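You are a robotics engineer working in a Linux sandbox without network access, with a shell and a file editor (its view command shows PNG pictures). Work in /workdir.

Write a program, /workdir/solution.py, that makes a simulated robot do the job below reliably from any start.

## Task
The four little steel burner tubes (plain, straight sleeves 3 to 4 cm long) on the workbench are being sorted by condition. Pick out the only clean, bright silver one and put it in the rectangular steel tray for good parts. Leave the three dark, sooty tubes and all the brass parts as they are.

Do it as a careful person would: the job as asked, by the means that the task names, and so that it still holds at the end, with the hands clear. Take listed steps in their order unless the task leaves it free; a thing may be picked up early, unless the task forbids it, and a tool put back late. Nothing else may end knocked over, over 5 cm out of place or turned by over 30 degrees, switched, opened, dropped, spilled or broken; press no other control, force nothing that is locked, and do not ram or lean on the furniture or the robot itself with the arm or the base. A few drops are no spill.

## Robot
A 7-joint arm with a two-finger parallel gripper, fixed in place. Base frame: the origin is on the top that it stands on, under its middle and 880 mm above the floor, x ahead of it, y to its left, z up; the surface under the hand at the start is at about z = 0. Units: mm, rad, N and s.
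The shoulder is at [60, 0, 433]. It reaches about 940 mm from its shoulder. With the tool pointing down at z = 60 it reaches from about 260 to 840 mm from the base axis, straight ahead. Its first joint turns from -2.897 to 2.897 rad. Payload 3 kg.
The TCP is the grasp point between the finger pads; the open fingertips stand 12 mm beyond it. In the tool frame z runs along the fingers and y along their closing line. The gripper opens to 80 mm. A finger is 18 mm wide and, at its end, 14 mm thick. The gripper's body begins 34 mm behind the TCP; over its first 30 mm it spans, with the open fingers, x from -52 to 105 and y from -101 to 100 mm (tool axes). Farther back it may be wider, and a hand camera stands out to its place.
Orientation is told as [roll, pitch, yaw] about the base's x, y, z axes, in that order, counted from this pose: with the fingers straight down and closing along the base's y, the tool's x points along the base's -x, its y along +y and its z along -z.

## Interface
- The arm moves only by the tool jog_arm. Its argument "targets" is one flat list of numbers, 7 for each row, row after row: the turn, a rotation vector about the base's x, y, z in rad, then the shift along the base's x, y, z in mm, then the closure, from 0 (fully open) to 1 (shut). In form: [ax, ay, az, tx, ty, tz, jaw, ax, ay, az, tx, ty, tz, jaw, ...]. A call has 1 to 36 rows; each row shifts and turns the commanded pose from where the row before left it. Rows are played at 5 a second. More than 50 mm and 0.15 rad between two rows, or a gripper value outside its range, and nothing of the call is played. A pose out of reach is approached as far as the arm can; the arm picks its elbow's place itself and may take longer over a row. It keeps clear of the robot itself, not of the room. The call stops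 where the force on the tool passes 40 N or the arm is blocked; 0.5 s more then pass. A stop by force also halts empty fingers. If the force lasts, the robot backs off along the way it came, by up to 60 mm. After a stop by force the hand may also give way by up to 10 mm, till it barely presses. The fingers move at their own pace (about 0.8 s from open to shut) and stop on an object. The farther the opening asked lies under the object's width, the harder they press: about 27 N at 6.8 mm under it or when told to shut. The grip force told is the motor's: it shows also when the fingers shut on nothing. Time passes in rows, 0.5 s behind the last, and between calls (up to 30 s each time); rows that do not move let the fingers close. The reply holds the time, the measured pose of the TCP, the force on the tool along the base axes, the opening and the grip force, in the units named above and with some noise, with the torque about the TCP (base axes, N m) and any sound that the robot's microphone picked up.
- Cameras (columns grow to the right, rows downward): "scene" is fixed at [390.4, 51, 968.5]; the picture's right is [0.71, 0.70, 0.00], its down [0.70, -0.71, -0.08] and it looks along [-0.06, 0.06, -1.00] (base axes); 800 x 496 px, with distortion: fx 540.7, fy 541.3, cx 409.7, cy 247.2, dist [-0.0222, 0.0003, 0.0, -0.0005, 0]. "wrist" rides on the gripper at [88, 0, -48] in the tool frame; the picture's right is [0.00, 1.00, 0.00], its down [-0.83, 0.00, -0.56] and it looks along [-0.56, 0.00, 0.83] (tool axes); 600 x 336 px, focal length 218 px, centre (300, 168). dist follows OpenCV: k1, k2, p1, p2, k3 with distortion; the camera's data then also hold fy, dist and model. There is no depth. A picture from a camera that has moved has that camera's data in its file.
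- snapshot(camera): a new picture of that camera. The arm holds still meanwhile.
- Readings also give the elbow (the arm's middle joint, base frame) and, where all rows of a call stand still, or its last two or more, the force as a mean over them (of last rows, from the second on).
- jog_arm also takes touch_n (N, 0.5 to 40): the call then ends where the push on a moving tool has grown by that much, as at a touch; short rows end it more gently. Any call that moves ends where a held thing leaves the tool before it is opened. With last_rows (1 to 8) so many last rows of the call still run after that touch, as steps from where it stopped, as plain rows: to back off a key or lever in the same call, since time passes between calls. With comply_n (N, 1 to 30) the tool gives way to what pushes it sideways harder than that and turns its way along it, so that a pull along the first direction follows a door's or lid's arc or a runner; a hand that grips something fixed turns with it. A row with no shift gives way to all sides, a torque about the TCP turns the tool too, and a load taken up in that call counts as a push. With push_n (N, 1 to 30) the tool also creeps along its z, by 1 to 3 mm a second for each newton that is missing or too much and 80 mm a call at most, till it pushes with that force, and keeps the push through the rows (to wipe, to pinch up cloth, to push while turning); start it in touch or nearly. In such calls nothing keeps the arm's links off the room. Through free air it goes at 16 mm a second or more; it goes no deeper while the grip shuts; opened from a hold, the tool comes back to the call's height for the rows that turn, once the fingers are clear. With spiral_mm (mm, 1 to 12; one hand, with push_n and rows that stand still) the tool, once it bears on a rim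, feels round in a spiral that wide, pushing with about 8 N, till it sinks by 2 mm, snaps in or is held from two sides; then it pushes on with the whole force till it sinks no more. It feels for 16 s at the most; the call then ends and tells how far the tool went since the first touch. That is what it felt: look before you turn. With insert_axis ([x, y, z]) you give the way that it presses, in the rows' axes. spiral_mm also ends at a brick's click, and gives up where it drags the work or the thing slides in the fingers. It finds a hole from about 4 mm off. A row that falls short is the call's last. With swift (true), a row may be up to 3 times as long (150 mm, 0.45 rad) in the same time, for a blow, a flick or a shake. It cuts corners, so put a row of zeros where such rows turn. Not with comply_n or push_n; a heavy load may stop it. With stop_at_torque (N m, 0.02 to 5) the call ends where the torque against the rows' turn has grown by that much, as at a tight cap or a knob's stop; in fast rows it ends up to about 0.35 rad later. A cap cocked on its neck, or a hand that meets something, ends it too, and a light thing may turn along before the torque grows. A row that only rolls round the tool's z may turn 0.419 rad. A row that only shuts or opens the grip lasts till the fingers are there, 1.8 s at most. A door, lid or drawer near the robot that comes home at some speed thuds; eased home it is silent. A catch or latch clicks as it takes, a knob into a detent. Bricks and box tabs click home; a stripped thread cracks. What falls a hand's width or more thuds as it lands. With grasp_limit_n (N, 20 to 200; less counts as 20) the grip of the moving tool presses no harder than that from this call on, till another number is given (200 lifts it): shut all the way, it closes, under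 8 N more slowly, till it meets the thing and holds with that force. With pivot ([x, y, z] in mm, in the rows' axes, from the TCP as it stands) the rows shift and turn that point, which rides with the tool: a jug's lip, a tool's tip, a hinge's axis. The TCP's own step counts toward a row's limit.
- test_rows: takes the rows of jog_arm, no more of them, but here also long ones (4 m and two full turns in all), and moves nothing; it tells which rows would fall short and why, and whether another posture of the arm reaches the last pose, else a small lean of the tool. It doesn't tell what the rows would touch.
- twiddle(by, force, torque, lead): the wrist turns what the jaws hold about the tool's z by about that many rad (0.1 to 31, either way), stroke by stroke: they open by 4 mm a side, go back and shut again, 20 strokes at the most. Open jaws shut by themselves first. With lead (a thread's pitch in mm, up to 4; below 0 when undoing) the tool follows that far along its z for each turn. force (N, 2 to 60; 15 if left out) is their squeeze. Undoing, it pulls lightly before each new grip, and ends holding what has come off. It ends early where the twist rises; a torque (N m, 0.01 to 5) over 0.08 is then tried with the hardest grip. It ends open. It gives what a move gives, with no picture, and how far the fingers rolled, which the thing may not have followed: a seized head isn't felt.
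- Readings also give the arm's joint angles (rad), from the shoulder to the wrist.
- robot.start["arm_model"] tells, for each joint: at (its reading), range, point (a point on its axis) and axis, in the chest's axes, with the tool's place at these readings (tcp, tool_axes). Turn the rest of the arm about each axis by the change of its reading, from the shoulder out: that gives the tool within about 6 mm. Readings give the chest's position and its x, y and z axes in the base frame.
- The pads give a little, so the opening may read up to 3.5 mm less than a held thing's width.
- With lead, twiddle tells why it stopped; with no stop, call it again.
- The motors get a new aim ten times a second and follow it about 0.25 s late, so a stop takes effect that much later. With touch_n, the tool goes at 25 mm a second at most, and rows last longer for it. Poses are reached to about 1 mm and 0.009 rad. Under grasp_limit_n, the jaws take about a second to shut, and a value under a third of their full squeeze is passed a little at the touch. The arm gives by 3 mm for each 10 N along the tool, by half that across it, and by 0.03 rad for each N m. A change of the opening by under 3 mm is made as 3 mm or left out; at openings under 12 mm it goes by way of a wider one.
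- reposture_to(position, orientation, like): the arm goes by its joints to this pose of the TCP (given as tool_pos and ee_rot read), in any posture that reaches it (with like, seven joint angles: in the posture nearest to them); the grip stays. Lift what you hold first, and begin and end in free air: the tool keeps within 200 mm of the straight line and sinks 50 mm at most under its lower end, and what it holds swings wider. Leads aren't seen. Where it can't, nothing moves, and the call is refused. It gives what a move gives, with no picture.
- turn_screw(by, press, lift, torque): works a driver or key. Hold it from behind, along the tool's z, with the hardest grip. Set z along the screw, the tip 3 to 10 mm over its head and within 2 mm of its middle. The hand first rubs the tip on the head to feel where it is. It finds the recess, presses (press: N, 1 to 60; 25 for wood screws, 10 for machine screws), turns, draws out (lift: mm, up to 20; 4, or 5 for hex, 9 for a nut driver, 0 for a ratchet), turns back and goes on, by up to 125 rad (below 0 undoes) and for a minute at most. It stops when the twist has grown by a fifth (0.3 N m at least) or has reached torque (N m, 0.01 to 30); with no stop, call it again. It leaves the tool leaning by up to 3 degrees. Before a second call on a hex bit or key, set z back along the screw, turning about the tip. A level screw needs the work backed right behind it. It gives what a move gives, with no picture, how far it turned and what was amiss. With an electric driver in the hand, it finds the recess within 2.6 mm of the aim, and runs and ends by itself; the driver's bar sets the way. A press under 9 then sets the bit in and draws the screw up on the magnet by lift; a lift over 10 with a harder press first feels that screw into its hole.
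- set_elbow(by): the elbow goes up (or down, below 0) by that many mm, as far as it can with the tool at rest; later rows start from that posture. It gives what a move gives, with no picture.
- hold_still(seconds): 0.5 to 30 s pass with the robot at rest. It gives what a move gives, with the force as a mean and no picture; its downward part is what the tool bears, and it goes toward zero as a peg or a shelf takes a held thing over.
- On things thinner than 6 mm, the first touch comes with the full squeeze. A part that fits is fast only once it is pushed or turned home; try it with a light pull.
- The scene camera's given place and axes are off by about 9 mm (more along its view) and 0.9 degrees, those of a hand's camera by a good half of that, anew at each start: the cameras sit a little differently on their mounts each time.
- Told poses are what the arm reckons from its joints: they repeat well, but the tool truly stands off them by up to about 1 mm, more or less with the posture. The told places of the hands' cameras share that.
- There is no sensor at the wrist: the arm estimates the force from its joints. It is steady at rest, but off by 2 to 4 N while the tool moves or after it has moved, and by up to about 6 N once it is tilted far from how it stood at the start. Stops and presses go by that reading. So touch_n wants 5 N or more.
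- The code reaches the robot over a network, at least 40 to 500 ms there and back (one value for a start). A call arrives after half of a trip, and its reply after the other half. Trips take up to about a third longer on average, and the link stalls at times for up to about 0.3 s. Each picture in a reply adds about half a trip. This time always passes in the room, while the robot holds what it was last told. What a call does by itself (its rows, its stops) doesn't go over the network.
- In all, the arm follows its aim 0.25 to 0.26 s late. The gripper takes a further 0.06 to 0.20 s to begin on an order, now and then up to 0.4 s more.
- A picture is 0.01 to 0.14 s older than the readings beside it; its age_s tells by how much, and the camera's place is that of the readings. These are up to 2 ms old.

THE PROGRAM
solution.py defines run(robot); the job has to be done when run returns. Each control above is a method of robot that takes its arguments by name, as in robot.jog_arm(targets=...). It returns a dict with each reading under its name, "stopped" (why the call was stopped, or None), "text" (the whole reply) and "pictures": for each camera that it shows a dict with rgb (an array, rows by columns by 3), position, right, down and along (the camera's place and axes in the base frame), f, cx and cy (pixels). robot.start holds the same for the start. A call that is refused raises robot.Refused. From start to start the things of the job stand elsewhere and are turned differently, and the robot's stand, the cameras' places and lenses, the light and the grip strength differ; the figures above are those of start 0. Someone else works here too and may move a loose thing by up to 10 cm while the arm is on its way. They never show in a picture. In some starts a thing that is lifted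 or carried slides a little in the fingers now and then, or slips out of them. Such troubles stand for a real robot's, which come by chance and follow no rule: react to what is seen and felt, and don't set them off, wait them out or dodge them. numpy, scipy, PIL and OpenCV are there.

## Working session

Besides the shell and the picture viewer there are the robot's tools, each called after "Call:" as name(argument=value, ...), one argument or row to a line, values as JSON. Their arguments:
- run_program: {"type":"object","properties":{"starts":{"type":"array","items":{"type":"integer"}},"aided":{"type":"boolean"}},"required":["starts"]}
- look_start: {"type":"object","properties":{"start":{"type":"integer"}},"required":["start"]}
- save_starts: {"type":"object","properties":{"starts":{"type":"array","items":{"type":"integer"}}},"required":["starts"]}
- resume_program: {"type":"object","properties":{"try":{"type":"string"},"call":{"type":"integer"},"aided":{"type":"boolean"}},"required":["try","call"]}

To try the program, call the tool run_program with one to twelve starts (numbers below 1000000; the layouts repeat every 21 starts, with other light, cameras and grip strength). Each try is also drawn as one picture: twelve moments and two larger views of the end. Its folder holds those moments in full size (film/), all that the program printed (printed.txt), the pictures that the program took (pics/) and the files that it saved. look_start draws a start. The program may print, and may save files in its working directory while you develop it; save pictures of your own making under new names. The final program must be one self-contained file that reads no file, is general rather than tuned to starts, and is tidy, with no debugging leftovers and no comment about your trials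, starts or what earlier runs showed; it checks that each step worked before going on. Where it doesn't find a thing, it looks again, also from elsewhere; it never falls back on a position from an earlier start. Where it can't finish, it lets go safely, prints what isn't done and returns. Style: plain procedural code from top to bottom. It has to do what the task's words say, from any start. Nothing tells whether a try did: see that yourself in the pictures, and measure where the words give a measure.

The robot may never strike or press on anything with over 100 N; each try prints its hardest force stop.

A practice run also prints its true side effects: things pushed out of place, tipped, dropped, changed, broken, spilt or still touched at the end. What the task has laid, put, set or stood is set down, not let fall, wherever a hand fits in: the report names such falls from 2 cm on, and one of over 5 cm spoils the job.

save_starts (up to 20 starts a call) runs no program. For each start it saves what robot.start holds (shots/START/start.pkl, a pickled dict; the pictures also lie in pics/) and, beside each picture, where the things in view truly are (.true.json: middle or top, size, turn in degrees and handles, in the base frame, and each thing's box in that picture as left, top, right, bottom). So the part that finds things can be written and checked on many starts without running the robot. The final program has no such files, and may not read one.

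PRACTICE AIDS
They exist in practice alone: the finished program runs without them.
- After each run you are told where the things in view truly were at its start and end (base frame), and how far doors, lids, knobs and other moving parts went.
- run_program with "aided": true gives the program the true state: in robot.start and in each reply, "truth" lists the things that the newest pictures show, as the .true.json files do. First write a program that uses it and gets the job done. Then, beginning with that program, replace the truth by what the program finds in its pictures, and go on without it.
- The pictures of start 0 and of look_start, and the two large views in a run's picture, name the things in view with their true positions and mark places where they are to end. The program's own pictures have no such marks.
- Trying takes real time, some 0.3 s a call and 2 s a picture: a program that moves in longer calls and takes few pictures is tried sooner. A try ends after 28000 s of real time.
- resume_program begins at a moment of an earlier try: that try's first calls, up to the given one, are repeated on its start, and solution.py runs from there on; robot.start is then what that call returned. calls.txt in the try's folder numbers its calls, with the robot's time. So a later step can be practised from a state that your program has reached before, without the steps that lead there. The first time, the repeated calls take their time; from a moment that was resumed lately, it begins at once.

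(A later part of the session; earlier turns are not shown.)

Call:
run_program(
  starts=[106,300,301,302,303,304,305,306,307,308,309],
)

```text
start 106: the program ran to its end; ended at 61 s after 32 calls; force stops 0; side effects: none; picture: runs/018_start106/film.png
truly, at the start (base frame, mm): burner tube middle [326.0, 206.0, 6.0], turned 164.0 degrees; steel parts tray middle [704.0, -50.0, 11.0], turned 89.0 degrees
truly, at the end (base frame, mm): burner tube middle [704.0, -60.0, 10.0], turned -178.0 degrees; steel parts tray middle [704.0, -50.0, 11.0], turned 89.0 degrees; hand pump middle [730.0, 180.0, 123.0], slid to -0.0 (shut 0.0, open 40.0); clamp ram middle [630.0, 190.0, 170.0], slid to 0.0 (shut 0.0, open 32.0); sealing pad middle [630.0, 190.0, 103.0], slid to -0.0 (shut 0.0, open 13.0); lid of the wax tin middle [820.0, 130.0, 20.0], turned 0.0 degrees; vent button middle [685.0, 170.0, 32.0], slid to -0.0 (shut 0.0, open 4.0); clamp lever middle [608.0, 210.0, 210.0], turned to 0.0 degrees (shut 0.0, open 90.0); tin of wax middle [820.0, 130.0, 11.0], turned 0.0 degrees; brass tube brush middle [1089.0, 10.0, 7.0], turned -8.0 degrees; brass wire wheel middle [910.0, 280.0, 135.0], turned to 0.0 degrees (shut 0.0, open 360.0); burner tube middle [420.0, 161.0, 6.0], turned 0.0 degrees; short burner tube middle [430.0, 218.0, 7.0], turned 40.0 degrees
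truly, parts that move: clamp lever turns from 0 (shut) to 90 (open) degrees: 0 at the start, 0 to 0 on the way, 0 at the end; clamp ram slides from 0 (shut) to 32 (open) mm: 0 at the start, 0 to 0 on the way, 0 at the end; vent button slides from 0 (shut) to 4 (open) mm: -0 at the start, -0 to -0 on the way, -0 at the end; hand pump slides from 0 (shut) to 40 (open) mm: -0 at the start, -0 to -0 on the way, -0 at the end; sealing pad slides from 0 (shut) to 13 (open) mm: -0 at the start, -0 to -0 on the way, -0 at the end; gauge needle turns from 0 (shut) to 275 (open) degrees: -0 at the start, -0 to -0 on the way, -0 at the end; brass wire wheel turns from 0 (shut) to 360 (open) degrees: 0 at the start, 0 to 0 on the way, 0 at the end
Done: the clean tube lies in the tray.

start 300: the program ran to its end; ended at 61 s after 30 calls; force stops 0; side effects: none; picture: runs/018_start300/film.png
truly, at the start (base frame, mm): burner tube middle [326.0, 206.0, 6.0], turned 164.0 degrees; steel parts tray middle [633.0, -77.0, 11.0], turned -158.0 degrees; clamp lever middle [608.0, 210.0, 210.0], turned to 0.0 degrees (shut 0.0, open 90.0); clamp ram middle [630.0, 190.0, 170.0], slid to 0.0 (shut 0.0, open 32.0); sealing pad middle [630.0, 190.0, 103.0], slid to -0.0 (shut 0.0, open 13.0); short burner tube middle [430.0, 218.0, 7.0], turned 40.0 degrees; gauge needle middle [708.0, 248.0, 103.0], turned to -0.0 degrees (shut 0.0, open 275.0); burner tube middle [420.0, 161.0, 6.0], turned 0.0 degrees; hand pump middle [730.0, 180.0, 123.0], slid to -0.0 (shut 0.0, open 40.0); short domed cap middle [329.0, 254.0, 20.0], turned 0.0 degrees; domed cap middle [318.0, 284.0, 24.0], turned 0.0 degrees; vent button middle [685.0, 170.0, 32.0], slid to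 -0.0 (shut 0.0, open 4.0); second left small parts cabinet drawer middle [544.0, 543.0, 175.0], slid to 0.0 (shut 0.0, open 125.0); domed cap middle [282.0, 293.0, 25.0], turned 0.0 degrees; washer middle [531.0, 523.0, 86.0], turned -175.0 degrees; burner tube middle [313.0, 130.0, 6.0], turned 20.0 degrees
truly, at the end (base frame, mm): burner tube middle [629.0, -77.0, 10.0], turned -180.0 degrees; steel parts tray middle [633.0, -77.0, 11.0], turned -159.0 degrees; clamp ram middle [630.0, 190.0, 170.0], slid to 0.0 (shut 0.0, open 32.0); sealing pad middle [630.0, 190.0, 103.0], slid to -0.0 (shut 0.0, open 13.0); hand pump middle [730.0, 180.0, 123.0], slid to -0.0 (shut 0.0, open 40.0); clamp lever middle [608.0, 210.0, 210.0], turned to 0.0 degrees (shut 0.0, open 90.0); vent button middle [685.0, 170.0, 32.0], slid to -0.0 (shut 0.0, open 4.0); lid of the wax tin middle [820.0, 130.0, 20.0], turned 0.0 degrees; tin of wax middle [820.0, 130.0, 11.0], turned 0.0 degrees; gauge needle middle [708.0, 248.0, 103.0], turned to -0.0 degrees (shut 0.0, open 275.0); burner tube middle [420.0, 161.0, 6.0], turned 0.0 degrees; burner tube middle [313.0, 130.0, 6.0], turned 20.0 degrees
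truly, parts that move: clamp lever turns from 0 (shut) to 90 (open) degrees: 0 at the start, 0 to 0 on the way, 0 at the end; clamp ram slides from 0 (shut) to 32 (open) mm: 0 at the start, 0 to 0 on the way, 0 at the end; sealing pad slides from 0 (shut) to 13 (open) mm: -0 at the start, -0 to -0 on the way, -0 at the end; gauge needle turns from 0 (shut) to 275 (open) degrees: -0 at the start, -0 to -0 on the way, -0 at the end; hand pump slides from 0 (shut) to 40 (open) mm: -0 at the start, -0 to -0 on the way, -0 at the end; vent button slides from 0 (shut) to 4 (open) mm: -0 at the start, -0 to -0 on the way, -0 at the end; second left small parts cabinet drawer slides from 0 (shut) to 125 (open) mm: 0 at the start, 0 to 0 on the way, 0 at the end; second second small parts cabinet drawer slides from 0 (shut) to 125 (open) mm: 0 at the start, 0 to 0 on the way, 0 at the end
Done: the clean tube lies in the tray.

start 301: the program ran to its end; ended at 68 s after 31 calls; force stops 0; side effects: none; picture: runs/018_start301/film.png
truly, at the start (base frame, mm): burner tube middle [226.0, 256.0, 6.0], turned 164.0 degrees; steel parts tray middle [407.0, 6.0, 11.0], turned -8.0 degrees; clamp lever middle [508.0, 260.0, 210.0], turned to 0.0 degrees (shut 0.0, open 90.0); clamp ram middle [530.0, 240.0, 170.0], slid to 0.0 (shut 0.0, open 32.0); top left small parts cabinet drawer middle [445.0, 593.0, 248.0], slid to 0.0 (shut 0.0, open 125.0); sealing pad middle [530.0, 240.0, 103.0], slid to -0.0 (shut 0.0, open 13.0); top second small parts cabinet drawer middle [542.0, 593.0, 248.0], slid to 0.0 (shut 0.0, open 125.0); gauge needle middle [608.0, 298.0, 103.0], turned to -0.0 degrees (shut 0.0, open 275.0); second left small parts cabinet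 drawer middle [445.0, 593.0, 175.0], slid to 0.0 (shut 0.0, open 125.0); hand pump middle [630.0, 230.0, 123.0], slid to -0.0 (shut 0.0, open 40.0); second second small parts cabinet drawer middle [542.0, 593.0, 175.0], slid to 0.0 (shut 0.0, open 125.0); top third small parts cabinet drawer middle [639.0, 593.0, 248.0], slid to 0.0 (shut 0.0, open 125.0); third left small parts cabinet drawer middle [445.0, 593.0, 102.0], slid to 0.0 (shut 0.0, open 125.0); short burner tube middle [330.0, 268.0, 7.0], turned 40.0 degrees; vent button middle [585.0, 220.0, 32.0], slid to -0.0 (shut 0.0, open 4.0); second third small parts cabinet drawer middle [639.0, 593.0, 175.0], slid to 0.0 (shut 0.0, open 125.0)
truly, at the end (base frame, mm): burner tube middle [407.0, -2.0, 10.0], turned -180.0 degrees; steel parts tray middle [407.0, 6.0, 11.0], turned -8.0 degrees; clamp ram middle [530.0, 240.0, 170.0], slid to 0.0 (shut 0.0, open 32.0); clamp lever middle [508.0, 260.0, 210.0], turned to 0.0 degrees (shut 0.0, open 90.0); sealing pad middle [530.0, 240.0, 103.0], slid to -0.0 (shut 0.0, open 13.0); burner tube middle [320.0, 211.0, 6.0], turned 0.0 degrees; burner tube middle [213.0, 180.0, 6.0], turned 20.0 degrees; vent button middle [585.0, 220.0, 32.0], slid to -0.0 (shut 0.0, open 4.0); hand pump middle [630.0, 230.0, 123.0], slid to -0.0 (shut 0.0, open 40.0); short burner tube middle [330.0, 268.0, 7.0], turned 40.0 degrees; gauge needle middle [608.0, 298.0, 103.0], turned to -0.0 degrees (shut 0.0, open 275.0); short domed cap middle [229.0, 304.0, 20.0], turned 0.0 degrees; knurled ring nut middle [171.0, 258.0, 4.0], turned 0.0 degrees; lid of the wax tin middle [720.0, 180.0, 20.0], turned 0.0 degrees; tin of wax middle [720.0, 180.0, 11.0], turned 0.0 degrees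; knurled ring nut middle [156.0, 259.0, 4.0], turned 0.0 degrees
truly, parts that move: clamp lever turns from 0 (shut) to 90 (open) degrees: 0 at the start, 0 to 0 on the way, 0 at the end; clamp ram slides from 0 (shut) to 32 (open) mm: 0 at the start, 0 to 0 on the way, 0 at the end; top left small parts cabinet drawer slides from 0 (shut) to 125 (open) mm: 0 at the start, 0 to 0 on the way, 0 at the end; sealing pad slides from 0 (shut) to 13 (open) mm: -0 at the start, -0 to -0 on the way, -0 at the end; top second small parts cabinet drawer slides from 0 (shut) to 125 (open) mm: 0 at the start, 0 to 0 on the way, 0 at the end; gauge needle turns from 0 (shut) to 275 (open) degrees: -0 at the start, -0 to -0 on the way, -0 at the end; second left small parts cabinet drawer slides from 0 (shut) to 125 (open) mm: 0 at the start, 0 to 0 on the way, 0 at the end; hand pump slides from 0 (shut) to 40 (open) mm: -0 at the start, -0 to -0 on the way, -0 at the end
Done: the clean tube lies in the tray.

start 302: the program ran to its end; ended at 77 s after 31 calls; force stops 0; side effects: none; picture: runs/018_start302/film.png
truly, at the start (base frame, mm): burner tube middle [326.0, 206.0, 6.0], turned 164.0 degrees; steel parts tray middle [667.0, -101.0, 11.0], turned -6.0 degrees; clamp lever middle [608.0, 210.0, 210.0], turned to 0.0 degrees (shut 0.0, open 90.0); clamp ram middle [630.0, 190.0, 170.0], slid to 0.0 (shut 0.0, open 32.0); sealing pad middle [630.0, 190.0, 103.0], slid to -0.0 (shut 0.0, open 13.0); hand pump middle [730.0, 180.0, 123.0], slid to -0.0 (shut 0.0, open 40.0); top left small parts cabinet drawer middle [545.0, 543.0, 248.0], slid to 0.0 (shut 0.0, open 125.0); short burner tube middle [430.0, 218.0, 7.0], turned 40.0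 degrees; top second small parts cabinet drawer middle [642.0, 543.0, 248.0], slid to 0.0 (shut 0.0, open 125.0); second left small parts cabinet drawer middle [545.0, 543.0, 175.0], slid to 0.0 (shut 0.0, open 125.0); burner tube middle [420.0, 161.0, 6.0], turned 0.0 degrees; short domed cap middle [329.0, 254.0, 20.0], turned 0.0 degrees; vent button middle [685.0, 170.0, 32.0], slid to -0.0 (shut 0.0, open 4.0); domed cap middle [318.0, 284.0, 24.0], turned 0.0 degrees; second second small parts cabinet drawer middle [642.0, 543.0, 175.0], slid to 0.0 (shut 0.0, open 125.0); washer middle [531.0, 523.0, 86.0], turned -175.0 degrees
truly, at the end (base frame, mm): burner tube middle [668.0, -104.0, 10.0], turned -40.0 degrees; steel parts tray middle [667.0, -101.0, 11.0], turned -6.0 degrees; clamp ram middle [630.0, 190.0, 170.0], slid to 0.0 (shut 0.0, open 32.0); hand pump middle [730.0, 180.0, 123.0], slid to -0.0 (shut 0.0, open 40.0); sealing pad middle [630.0, 190.0, 103.0], slid to -0.0 (shut 0.0, open 13.0); clamp lever middle [608.0, 210.0, 210.0], turned to 0.0 degrees (shut 0.0, open 90.0); vent button middle [685.0, 170.0, 32.0], slid to -0.0 (shut 0.0, open 4.0); lid of the wax tin middle [820.0, 130.0, 20.0], turned 0.0 degrees; tin of wax middle [820.0, 130.0, 11.0], turned 0.0 degrees; burner tube middle [420.0, 161.0, 6.0], turned 0.0 degrees; short burner tube middle [430.0, 218.0, 7.0], turned 40.0 degrees; brass tube brush middle [1089.0, 10.0, 7.0], turned -8.0 degrees
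truly, parts that move: clamp lever turns from 0 (shut) to 90 (open) degrees: 0 at the start, 0 to 0 on the way, 0 at the end; clamp ram slides from 0 (shut) to 32 (open) mm: 0 at the start, 0 to 0 on the way, 0 at the end; sealing pad slides from 0 (shut) to 13 (open) mm: -0 at the start, -0 to -0 on the way, -0 at the end; hand pump slides from 0 (shut) to 40 (open) mm: -0 at the start, -0 to -0 on the way, -0 at the end; top left small parts cabinet drawer slides from 0 (shut) to 125 (open) mm: 0 at the start, 0 to 0 on the way, 0 at the end; top second small parts cabinet drawer slides from 0 (shut) to 125 (open) mm: 0 at the start, 0 to 0 on the way, 0 at the end; second left small parts cabinet drawer slides from 0 (shut) to 125 (open) mm: 0 at the start, 0 to 0 on the way, 0 at the end; vent button slides from 0 (shut) to 4 (open) mm: -0 at the start, -0 to -0 on the way, -0 at the end
Done: the clean tube lies in the tray.

start 303: the program ran to its end; ended at 66 s after 30 calls; force stops 0; side effects: none; picture: runs/018_start303/film.png
truly, at the start (base frame, mm): burner tube middle [276.0, 206.0, 6.0], turned 164.0 degrees; steel parts tray middle [553.0, -29.0, 11.0], turned -10.0 degrees; clamp lever middle [558.0, 210.0, 210.0], turned to 0.0 degrees (shut 0.0, open 90.0); clamp ram middle [580.0, 190.0, 170.0], slid to 0.0 (shut 0.0, open 32.0); sealing pad middle [580.0, 190.0, 103.0], slid to -0.0 (shut 0.0, open 13.0); gauge needle middle [658.0, 248.0, 103.0], turned to -0.0 degrees (shut 0.0, open 275.0); hand pump middle [680.0, 180.0, 123.0], slid to -0.0 (shut 0.0, open 40.0); vent button middle [635.0, 170.0, 32.0], slid to -0.0 (shut 0.0, open 4.0); short burner tube middle [380.0, 218.0, 7.0], turned 40.0 degrees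; burner tube middle [370.0, 161.0, 6.0], turned 0.0 degrees; top second small parts cabinet drawer middle [592.0, 543.0, 248.0], slid to 0.0 (shut 0.0, open 125.0); second left small parts cabinet drawer middle [494.0, 543.0, 175.0], slid to 0.0 (shut 0.0, open 125.0); second second small parts cabinet drawer middle [592.0, 543.0, 175.0], slid to 0.0 (shut 0.0, open 125.0); short domed cap middle [279.0, 254.0, 20.0], turned 0.0 degrees; washer middle [481.0, 523.0, 86.0], turned -175.0 degrees; domed cap middle [268.0, 284.0, 24.0], turned 0.0 degrees
truly, at the end (base frame, mm): burner tube middle [553.0, -31.0, 10.0], turned -180.0 degrees; steel parts tray middle [553.0, -29.0, 11.0], turned -10.0 degrees; clamp ram middle [580.0, 190.0, 170.0], slid to 0.0 (shut 0.0, open 32.0); clamp lever middle [558.0, 210.0, 210.0], turned to 0.0 degrees (shut 0.0, open 90.0); sealing pad middle [580.0, 190.0, 103.0], slid to -0.0 (shut 0.0, open 13.0); hand pump middle [680.0, 180.0, 123.0], slid to -0.0 (shut 0.0, open 40.0); vent button middle [635.0, 170.0, 32.0], slid to -0.0 (shut 0.0, open 4.0); gauge needle middle [658.0, 248.0, 103.0], turned to -0.0 degrees (shut 0.0, open 275.0); lid of the wax tin middle [770.0, 130.0, 20.0], turned 0.0 degrees; burner tube middle [370.0, 161.0, 6.0], turned 0.0 degrees; tin of wax middle [770.0, 130.0, 11.0], turned 0.0 degrees; short burner tube middle [380.0, 218.0, 7.0], turned 40.0 degrees; burner tube middle [263.0, 130.0, 6.0], turned 20.0 degrees; short domed cap middle [279.0, 254.0, 20.0], turned 0.0 degrees; brass wire wheel middle [860.0, 280.0, 135.0], turned to 0.0 degrees (shut 0.0, open 360.0)
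truly, parts that move: clamp lever turns from 0 (shut) to 90 (open) degrees: 0 at the start, 0 to 0 on the way, 0 at the end; clamp ram slides from 0 (shut) to 32 (open) mm: 0 at the start, 0 to 0 on the way, 0 at the end; sealing pad slides from 0 (shut) to 13 (open) mm: -0 at the start, -0 to -0 on the way, -0 at the end; gauge needle turns from 0 (shut) to 275 (open) degrees: -0 at the start, -0 to -0 on the way, -0 at the end; hand pump slides from 0 (shut) to 40 (open) mm: -0 at the start, -0 to -0 on the way, -0 at the end; vent button slides from 0 (shut) to 4 (open) mm: -0 at the start, -0 to -0 on the way, -0 at the end; top second small parts cabinet drawer slides from 0 (shut) to 125 (open) mm: 0 at the start, 0 to 0 on the way, 0 at the end; second left small parts cabinet drawer slides from 0 (shut) to 125 (open) mm: 0 at the start, 0 to 0 on the way, 0 at the end
Done: the clean tube lies in the tray.

start 304: the program ran to its end; ended at 65 s after 31 calls; force stops 0; side effects: none; picture: runs/018_start304/film.png
truly, at the start (base frame, mm): burner tube middle [276.0, 206.0, 6.0], turned 164.0 degrees; steel parts tray middle [488.0, -52.0, 11.0], turned 6.0 degrees; clamp lever middle [558.0, 210.0, 210.0], turned to 0.0 degrees (shut 0.0, open 90.0); clamp ram middle [580.0, 190.0, 170.0], slid to 0.0 (shut 0.0, open 32.0); top left small parts cabinet drawer middle [495.0, 543.0, 248.0], slid to 0.0 (shut 0.0, open 125.0); top second small parts cabinet drawer middle [592.0, 543.0, 248.0], slid to 0.0 (shut 0.0, open 125.0); sealing pad middle [580.0, 190.0, 103.0], slid to -0.0 (shut 0.0, open 13.0); second left small parts cabinet drawer middle [495.0, 543.0, 175.0], slid to 0.0 (shut 0.0, open 125.0); second second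 small parts cabinet drawer middle [592.0, 543.0, 175.0], slid to 0.0 (shut 0.0, open 125.0); hand pump middle [680.0, 180.0, 123.0], slid to -0.0 (shut 0.0, open 40.0); third left small parts cabinet drawer middle [495.0, 543.0, 102.0], slid to 0.0 (shut 0.0, open 125.0); top third small parts cabinet drawer middle [689.0, 543.0, 248.0], slid to 0.0 (shut 0.0, open 125.0); short burner tube middle [380.0, 218.0, 7.0], turned 40.0 degrees; third second small parts cabinet drawer middle [592.0, 543.0, 102.0], slid to 0.0 (shut 0.0, open 125.0); second third small parts cabinet drawer middle [689.0, 543.0, 175.0], slid to 0.0 (shut 0.0, open 125.0); domed cap middle [268.0, 284.0, 24.0], turned 0.0 degrees
truly, at the end (base frame, mm): burner tube middle [486.0, -58.0, 10.0], turned -178.0 degrees; steel parts tray middle [488.0, -52.0, 11.0], turned 6.0 degrees; clamp ram middle [580.0, 190.0, 170.0], slid to 0.0 (shut 0.0, open 32.0); clamp lever middle [558.0, 210.0, 210.0], turned to 0.0 degrees (shut 0.0, open 90.0); sealing pad middle [580.0, 190.0, 103.0], slid to -0.0 (shut 0.0, open 13.0); burner tube middle [370.0, 161.0, 6.0], turned 0.0 degrees; hand pump middle [680.0, 180.0, 123.0], slid to -0.0 (shut 0.0, open 40.0); vent button middle [635.0, 170.0, 32.0], slid to -0.0 (shut 0.0, open 4.0); burner tube middle [263.0, 130.0, 6.0], turned 20.0 degrees; short burner tube middle [380.0, 218.0, 7.0], turned 40.0 degrees; gauge needle middle [658.0, 248.0, 103.0], turned to -0.0 degrees (shut 0.0, open 275.0); lid of the wax tin middle [770.0, 130.0, 20.0], turned 0.0 degrees; tin of wax middle [770.0, 130.0, 11.0], turned 0.0 degrees; short domed cap middle [279.0, 254.0, 20.0], turned 0.0 degrees; knurled ring nut middle [221.0, 208.0, 4.0], turned 0.0 degrees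; knurled ring nut middle [206.0, 209.0, 4.0], turned 0.0 degrees
truly, parts that move: clamp lever turns from 0 (shut) to 90 (open) degrees: 0 at the start, 0 to 0 on the way, 0 at the end; clamp ram slides from 0 (shut) to 32 (open) mm: 0 at the start, 0 to 0 on the way, 0 at the end; top left small parts cabinet drawer slides from 0 (shut) to 125 (open) mm: 0 at the start, 0 to 0 on the way, 0 at the end; top second small parts cabinet drawer slides from 0 (shut) to 125 (open) mm: 0 at the start, 0 to 0 on the way, 0 at the end; sealing pad slides from 0 (shut) to 13 (open) mm: -0 at the start, -0 to -0 on the way, -0 at the end; second left small parts cabinet drawer slides from 0 (shut) to 125 (open) mm: 0 at the start, 0 to 0 on the way, 0 at the end; second second small parts cabinet drawer slides from 0 (shut) to 125 (open) mm: 0 at the start, 0 to 0 on the way, 0 at the end; hand pump slides from 0 (shut) to 40 (open) mm: -0 at the start, -0 to -0 on the way, -0 at the end
Done: the clean tube lies in the tray.

start 305: the program ran to its end; ended at 68 s after 32 calls; force stops 0; side effects: none; picture: runs/018_start305/film.png
truly, at the start (base frame, mm): burner tube middle [276.0, 256.0, 6.0], turned 164.0 degrees; steel parts tray middle [564.0, 80.0, 11.0], turned -31.0 degrees; clamp ram middle [580.0, 240.0, 170.0], slid to 0.0 (shut 0.0, open 32.0); clamp lever middle [558.0, 260.0, 210.0], turned to 0.0 degrees (shut 0.0, open 90.0); sealing pad middle [580.0, 240.0, 103.0], slid to -0.0 (shut 0.0, open 13.0); hand pump middle [680.0, 230.0, 123.0], slid to -0.0 (shut 0.0, open 40.0); vent button middle [635.0, 220.0, 32.0], slid to -0.0 (shut 0.0, open 4.0); gauge needle middle [658.0, 298.0, 103.0], turned to -0.0 degrees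 (shut 0.0, open 275.0); lid of the wax tin middle [770.0, 180.0, 20.0], turned 0.0 degrees; tin of wax middle [770.0, 180.0, 11.0], turned 0.0 degrees; burner tube middle [370.0, 211.0, 6.0], turned 0.0 degrees; short burner tube middle [380.0, 268.0, 7.0], turned 40.0 degrees; burner tube middle [263.0, 180.0, 6.0], turned 20.0 degrees
truly, at the end (base frame, mm): burner tube middle [563.0, 74.0, 10.0], turned -169.0 degrees; steel parts tray middle [564.0, 80.0, 11.0], turned -31.0 degrees; clamp ram middle [580.0, 240.0, 170.0], slid to 0.0 (shut 0.0, open 32.0); clamp lever middle [558.0, 260.0, 210.0], turned to 0.0 degrees (shut 0.0, open 90.0); sealing pad middle [580.0, 240.0, 103.0], slid to -0.0 (shut 0.0, open 13.0); hand pump middle [680.0, 230.0, 123.0], slid to -0.0 (shut 0.0, open 40.0); vent button middle [635.0, 220.0, 32.0], slid to -0.0 (shut 0.0, open 4.0); gauge needle middle [658.0, 298.0, 103.0], turned to -0.0 degrees (shut 0.0, open 275.0); lid of the wax tin middle [770.0, 180.0, 20.0], turned 0.0 degrees; tin of wax middle [770.0, 180.0, 11.0], turned 0.0 degrees; burner tube middle [370.0, 211.0, 6.0], turned 0.0 degrees; short burner tube middle [380.0, 268.0, 7.0], turned 40.0 degrees; burner tube middle [263.0, 180.0, 6.0], turned 20.0 degrees; brass wire wheel middle [860.0, 330.0, 135.0], turned to 0.0 degrees (shut 0.0, open 360.0); short domed cap middle [279.0, 304.0, 20.0], turned 0.0 degrees; domed cap middle [268.0, 334.0, 24.0], turned 0.0 degrees
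truly, parts that move: clamp ram slides from 0 (shut) to 32 (open) mm: 0 at the start, 0 to 0 on the way, 0 at the end; clamp lever turns from 0 (shut) to 90 (open) degrees: 0 at the start, 0 to 0 on the way, 0 at the end; sealing pad slides from 0 (shut) to 13 (open) mm: -0 at the start, -0 to -0 on the way, -0 at the end; hand pump slides from 0 (shut) to 40 (open) mm: -0 at the start, -0 to -0 on the way, -0 at the end; vent button slides from 0 (shut) to 4 (open) mm: -0 at the start, -0 to -0 on the way, -0 at the end; gauge needle turns from 0 (shut) to 275 (open) degrees: -0 at the start, -0 to -0 on the way, -0 at the end; brass wire wheel turns from 0 (shut) to 360 (open) degrees: 0 at the start, 0 to 0 on the way, 0 at the end
Done: the clean tube lies in the tray.

start 306: the program ran to its end; ended at 63 s after 30 calls; force stops 0; side effects: none; picture: runs/018_start306/film.png
truly, at the start (base frame, mm): burner tube middle [226.0, 256.0, 6.0], turned 164.0 degrees; steel parts tray middle [551.0, 46.0, 11.0], turned -69.0 degrees; clamp lever middle [508.0, 260.0, 210.0], turned to 0.0 degrees (shut 0.0, open 90.0); clamp ram middle [530.0, 240.0, 170.0], slid to 0.0 (shut 0.0, open 32.0); sealing pad middle [530.0, 240.0, 103.0], slid to -0.0 (shut 0.0, open 13.0); hand pump middle [630.0, 230.0, 123.0], slid to -0.0 (shut 0.0, open 40.0); vent button middle [585.0, 220.0, 32.0], slid to -0.0 (shut 0.0, open 4.0); lid of the wax tin middle [720.0, 180.0, 20.0], turned 0.0 degrees; tin of wax middle [720.0, 180.0, 11.0], turned 0.0 degrees; brass wire wheel middle [810.0, 330.0, 135.0], turned to 0.0 degrees (shut 0.0, open 360.0); burner tube middle [213.0, 180.0, 6.0], turned 20.0 degrees; short domed cap middle [229.0, 304.0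, 20.0], turned 0.0 degrees; domed cap middle [218.0, 334.0, 24.0], turned 0.0 degrees; knurled ring nut middle [171.0, 258.0, 4.0], turned 0.0 degrees; knurled ring nut middle [173.0, 276.0, 4.0], turned 0.0 degrees; domed cap middle [182.0, 343.0, 25.0], turned 0.0 degrees
truly, at the end (base frame, mm): burner tube middle [550.0, 45.0, 10.0], turned 31.0 degrees; steel parts tray middle [551.0, 46.0, 11.0], turned -69.0 degrees; clamp ram middle [530.0, 240.0, 170.0], slid to 0.0 (shut 0.0, open 32.0); hand pump middle [630.0, 230.0, 123.0], slid to -0.0 (shut 0.0, open 40.0); sealing pad middle [530.0, 240.0, 103.0], slid to -0.0 (shut 0.0, open 13.0); clamp lever middle [508.0, 260.0, 210.0], turned to 0.0 degrees (shut 0.0, open 90.0); vent button middle [585.0, 220.0, 32.0], slid to -0.0 (shut 0.0, open 4.0); gauge needle middle [608.0, 298.0, 103.0], turned to -0.0 degrees (shut 0.0, open 275.0); lid of the wax tin middle [720.0, 180.0, 20.0], turned 0.0 degrees; tin of wax middle [720.0, 180.0, 11.0], turned 0.0 degrees; burner tube middle [320.0, 211.0, 6.0], turned 0.0 degrees; short burner tube middle [330.0, 268.0, 7.0], turned 40.0 degrees; brass wire wheel middle [810.0, 330.0, 135.0], turned to 0.0 degrees (shut 0.0, open 360.0); burner tube middle [213.0, 180.0, 6.0], turned 20.0 degrees; brass tube brush middle [989.0, 60.0, 7.0], turned -8.0 degrees; short domed cap middle [229.0, 304.0, 20.0], turned 0.0 degrees
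truly, parts that move: clamp lever turns from 0 (shut) to 90 (open) degrees: 0 at the start, 0 to 0 on the way, 0 at the end; clamp ram slides from 0 (shut) to 32 (open) mm: 0 at the start, 0 to 0 on the way, 0 at the end; sealing pad slides from 0 (shut) to 13 (open) mm: -0 at the start, -0 to -0 on the way, -0 at the end; hand pump slides from 0 (shut) to 40 (open) mm: -0 at the start, -0 to -0 on the way, -0 at the end; vent button slides from 0 (shut) to 4 (open) mm: -0 at the start, -0 to -0 on the way, -0 at the end; brass wire wheel turns from 0 (shut) to 360 (open) degrees: 0 at the start, 0 to 0 on the way, 0 at the end; gauge needle turns from 0 (shut) to 275 (open) degrees: -0 at the start, -0 to -0 on the way, -0 at the end
Done: the clean tube lies in the tray.

start 307: the program ran to its end; ended at 71 s after 32 calls; force stops 0; side effects: none; picture: runs/018_start307/film.png
truly, at the start (base frame, mm): burner tube middle [276.0, 206.0, 6.0], turned 164.0 degrees; steel parts tray middle [491.0, -48.0, 11.0], turned 178.0 degrees; clamp ram middle [580.0, 190.0, 170.0], slid to 0.0 (shut 0.0, open 32.0); clamp lever middle [558.0, 210.0, 210.0], turned to 0.0 degrees (shut 0.0, open 90.0); sealing pad middle [580.0, 190.0, 103.0], slid to -0.0 (shut 0.0, open 13.0); hand pump middle [680.0, 180.0, 123.0], slid to -0.0 (shut 0.0, open 40.0); burner tube middle [370.0, 161.0, 6.0], turned 0.0 degrees; vent button middle [635.0, 170.0, 32.0], slid to -0.0 (shut 0.0, open 4.0); burner tube middle [263.0, 130.0, 6.0], turned 20.0 degrees; short burner tube middle [380.0, 218.0, 7.0], turned 40.0 degrees; gauge needle middle [658.0, 248.0, 103.0], turned to -0.0 degrees (shut 0.0, open 275.0)
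truly, at the end (base frame, mm): burner tube middle [490.0, -52.0, 10.0], turned 180.0 degrees; steel parts tray middle [491.0, -48.0, 11.0], turned 178.0 degrees; clamp ram middle [580.0, 190.0, 170.0], slid to 0.0 (shut 0.0, open 32.0); clamp lever middle [558.0, 210.0, 210.0], turned to 0.0 degrees (shut 0.0, open 90.0); sealing pad middle [580.0, 190.0, 103.0], slid to -0.0 (shut 0.0, open 13.0); hand pump middle [680.0, 180.0, 123.0], slid to -0.0 (shut 0.0, open 40.0); burner tube middle [370.0, 161.0, 6.0], turned 0.0 degrees; vent button middle [635.0, 170.0, 32.0], slid to -0.0 (shut 0.0, open 4.0); short burner tube middle [380.0, 218.0, 7.0], turned 40.0 degrees; burner tube middle [263.0, 130.0, 6.0], turned 20.0 degrees; gauge needle middle [658.0, 248.0, 103.0], turned to -0.0 degrees (shut 0.0, open 275.0); lid of the wax tin middle [770.0, 130.0, 20.0], turned 0.0 degrees; tin of wax middle [770.0, 130.0, 11.0], turned 0.0 degrees; short domed cap middle [279.0, 254.0, 20.0], turned 0.0 degrees; knurled ring nut middle [221.0, 208.0, 4.0], turned 0.0 degrees; knurled ring nut middle [223.0, 226.0, 4.0], turned 0.0 degrees
truly, parts that move: clamp ram slides from 0 (shut) to 32 (open) mm: 0 at the start, 0 to 0 on the way, 0 at the end; clamp lever turns from 0 (shut) to 90 (open) degrees: 0 at the start, 0 to 0 on the way, 0 at the end; sealing pad slides from 0 (shut) to 13 (open) mm: -0 at the start, -0 to -0 on the way, -0 at the end; hand pump slides from 0 (shut) to 40 (open) mm: -0 at the start, -0 to -0 on the way, -0 at the end; vent button slides from 0 (shut) to 4 (open) mm: -0 at the start, -0 to -0 on the way, -0 at the end; gauge needle turns from 0 (shut) to 275 (open) degrees: -0 at the start, -0 to -0 on the way, -0 at the end
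Done: the clean tube lies in the tray.

start 308: the program ran to its end; ended at 56 s after 29 calls; force stops 0; side effects: none; picture: runs/018_start308/film.png
truly, at the start (base frame, mm): burner tube middle [326.0, 206.0, 6.0], turned 164.0 degrees; steel parts tray middle [513.0, -39.0, 11.0], turned 74.0 degrees; clamp lever middle [608.0, 210.0, 210.0], turned to 0.0 degrees (shut 0.0, open 90.0); clamp ram middle [630.0, 190.0, 170.0], slid to 0.0 (shut 0.0, open 32.0)
truly, at the end (base frame, mm): burner tube middle [511.0, -40.0, 10.0], turned -180.0 degrees; steel parts tray middle [513.0, -39.0, 11.0], turned 74.0 degrees; clamp ram middle [630.0, 190.0, 170.0], slid to 0.0 (shut 0.0, open 32.0); clamp lever middle [608.0, 210.0, 210.0], turned to 0.0 degrees (shut 0.0, open 90.0); sealing pad middle [630.0, 190.0, 103.0], slid to -0.0 (shut 0.0, open 13.0); burner tube middle [420.0, 161.0, 6.0], turned 0.0 degrees; hand pump middle [730.0, 180.0, 123.0], slid to -0.0 (shut 0.0, open 40.0); vent button middle [685.0, 170.0, 32.0], slid to -0.0 (shut 0.0, open 4.0); burner tube middle [313.0, 130.0, 6.0], turned 20.0 degrees; short burner tube middle [430.0, 218.0, 7.0], turned 40.0 degrees; short domed cap middle [329.0, 254.0, 20.0], turned 0.0 degrees; lid of the wax tin middle [820.0, 130.0, 20.0], turned 0.0 degrees; knurled ring nut middle [271.0, 208.0, 4.0], turned 0.0 degrees; tin of wax middle [820.0, 130.0, 11.0], turned 0.0 degrees; knurled ring nut middle [256.0, 209.0, 4.0], turned 0.0 degrees; knurled ring nut middle [273.0, 226.0, 4.0], turned 0.0 degrees
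truly, parts that move: clamp lever turns from 0 (shut) to 90 (open) degrees: 0 at the start, 0 to 0 on the way, 0 at the end; clamp ram slides from 0 (shut) to 32 (open) mm: 0 at the start, 0 to 0 on the way, 0 at the end; sealing pad slides from 0 (shut) to 13 (open) mm: -0 at the start, -0 to -0 on the way, -0 at the end; vent button slides from 0 (shut) to 4 (open) mm: -0 at the start, -0 to -0 on the way, -0 at the end; hand pump slides from 0 (shut) to 40 (open) mm: -0 at the start, -0 to -0 on the way, -0 at the end
Done: the clean tube lies in the tray.

start 309: the program ran to its end; ended at 60 s after 30 calls; force stops 0; side effects: none; picture: runs/018_start309/film.png
truly, at the start (base frame, mm): burner tube middle [276.0, 206.0, 6.0], turned 164.0 degrees; steel parts tray middle [475.0, -11.0, 11.0], turned 101.0 degrees; clamp lever middle [558.0, 210.0, 210.0], turned to 0.0 degrees (shut 0.0, open 90.0); clamp ram middle [580.0, 190.0, 170.0], slid to 0.0 (shut 0.0, open 32.0); sealing pad middle [580.0, 190.0, 103.0], slid to -0.0 (shut 0.0, open 13.0)
truly, at the end (base frame, mm): burner tube middle [464.0, -14.0, 10.0], turned -179.0 degrees; steel parts tray middle [475.0, -11.0, 11.0], turned 101.0 degrees; clamp ram middle [580.0, 190.0, 170.0], slid to 0.0 (shut 0.0, open 32.0); clamp lever middle [558.0, 210.0, 210.0], turned to 0.0 degrees (shut 0.0, open 90.0); sealing pad middle [580.0, 190.0, 103.0], slid to -0.0 (shut 0.0, open 13.0); burner tube middle [370.0, 161.0, 6.0], turned 0.0 degrees; hand pump middle [680.0, 180.0, 123.0], slid to -0.0 (shut 0.0, open 40.0); vent button middle [635.0, 170.0, 32.0], slid to -0.0 (shut 0.0, open 4.0); short burner tube middle [380.0, 218.0, 7.0], turned 40.0 degrees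; burner tube middle [263.0, 130.0, 6.0], turned 20.0 degrees; short domed cap middle [279.0, 254.0, 20.0], turned 0.0 degrees; lid of the wax tin middle [770.0, 130.0, 20.0], turned 0.0 degrees; knurled ring nut middle [221.0, 208.0, 4.0], turned 0.0 degrees; tin of wax middle [770.0, 130.0, 11.0], turned 0.0 degrees; knurled ring nut middle [223.0, 226.0, 4.0], turned 0.0 degrees; knurled ring nut middle [206.0, 209.0, 4.0], turned 0.0 degrees
truly, parts that move: clamp lever turns from 0 (shut) to 90 (open) degrees: 0 at the start, 0 to 0 on the way, 0 at the end; clamp ram slides from 0 (shut) to 32 (open) mm: 0 at the start, 0 to 0 on the way, 0 at the end; sealing pad slides from 0 (shut) to 13 (open) mm: -0 at the start, -0 to -0 on the way, -0 at the end; vent button slides from 0 (shut) to 4 (open) mm: -0 at the start, -0 to -0 on the way, -0 at the end; hand pump slides from 0 (shut) to 40 (open) mm: -0 at the start, -0 to -0 on the way, -0 at the end
Done: the clean tube lies in the tray.
```

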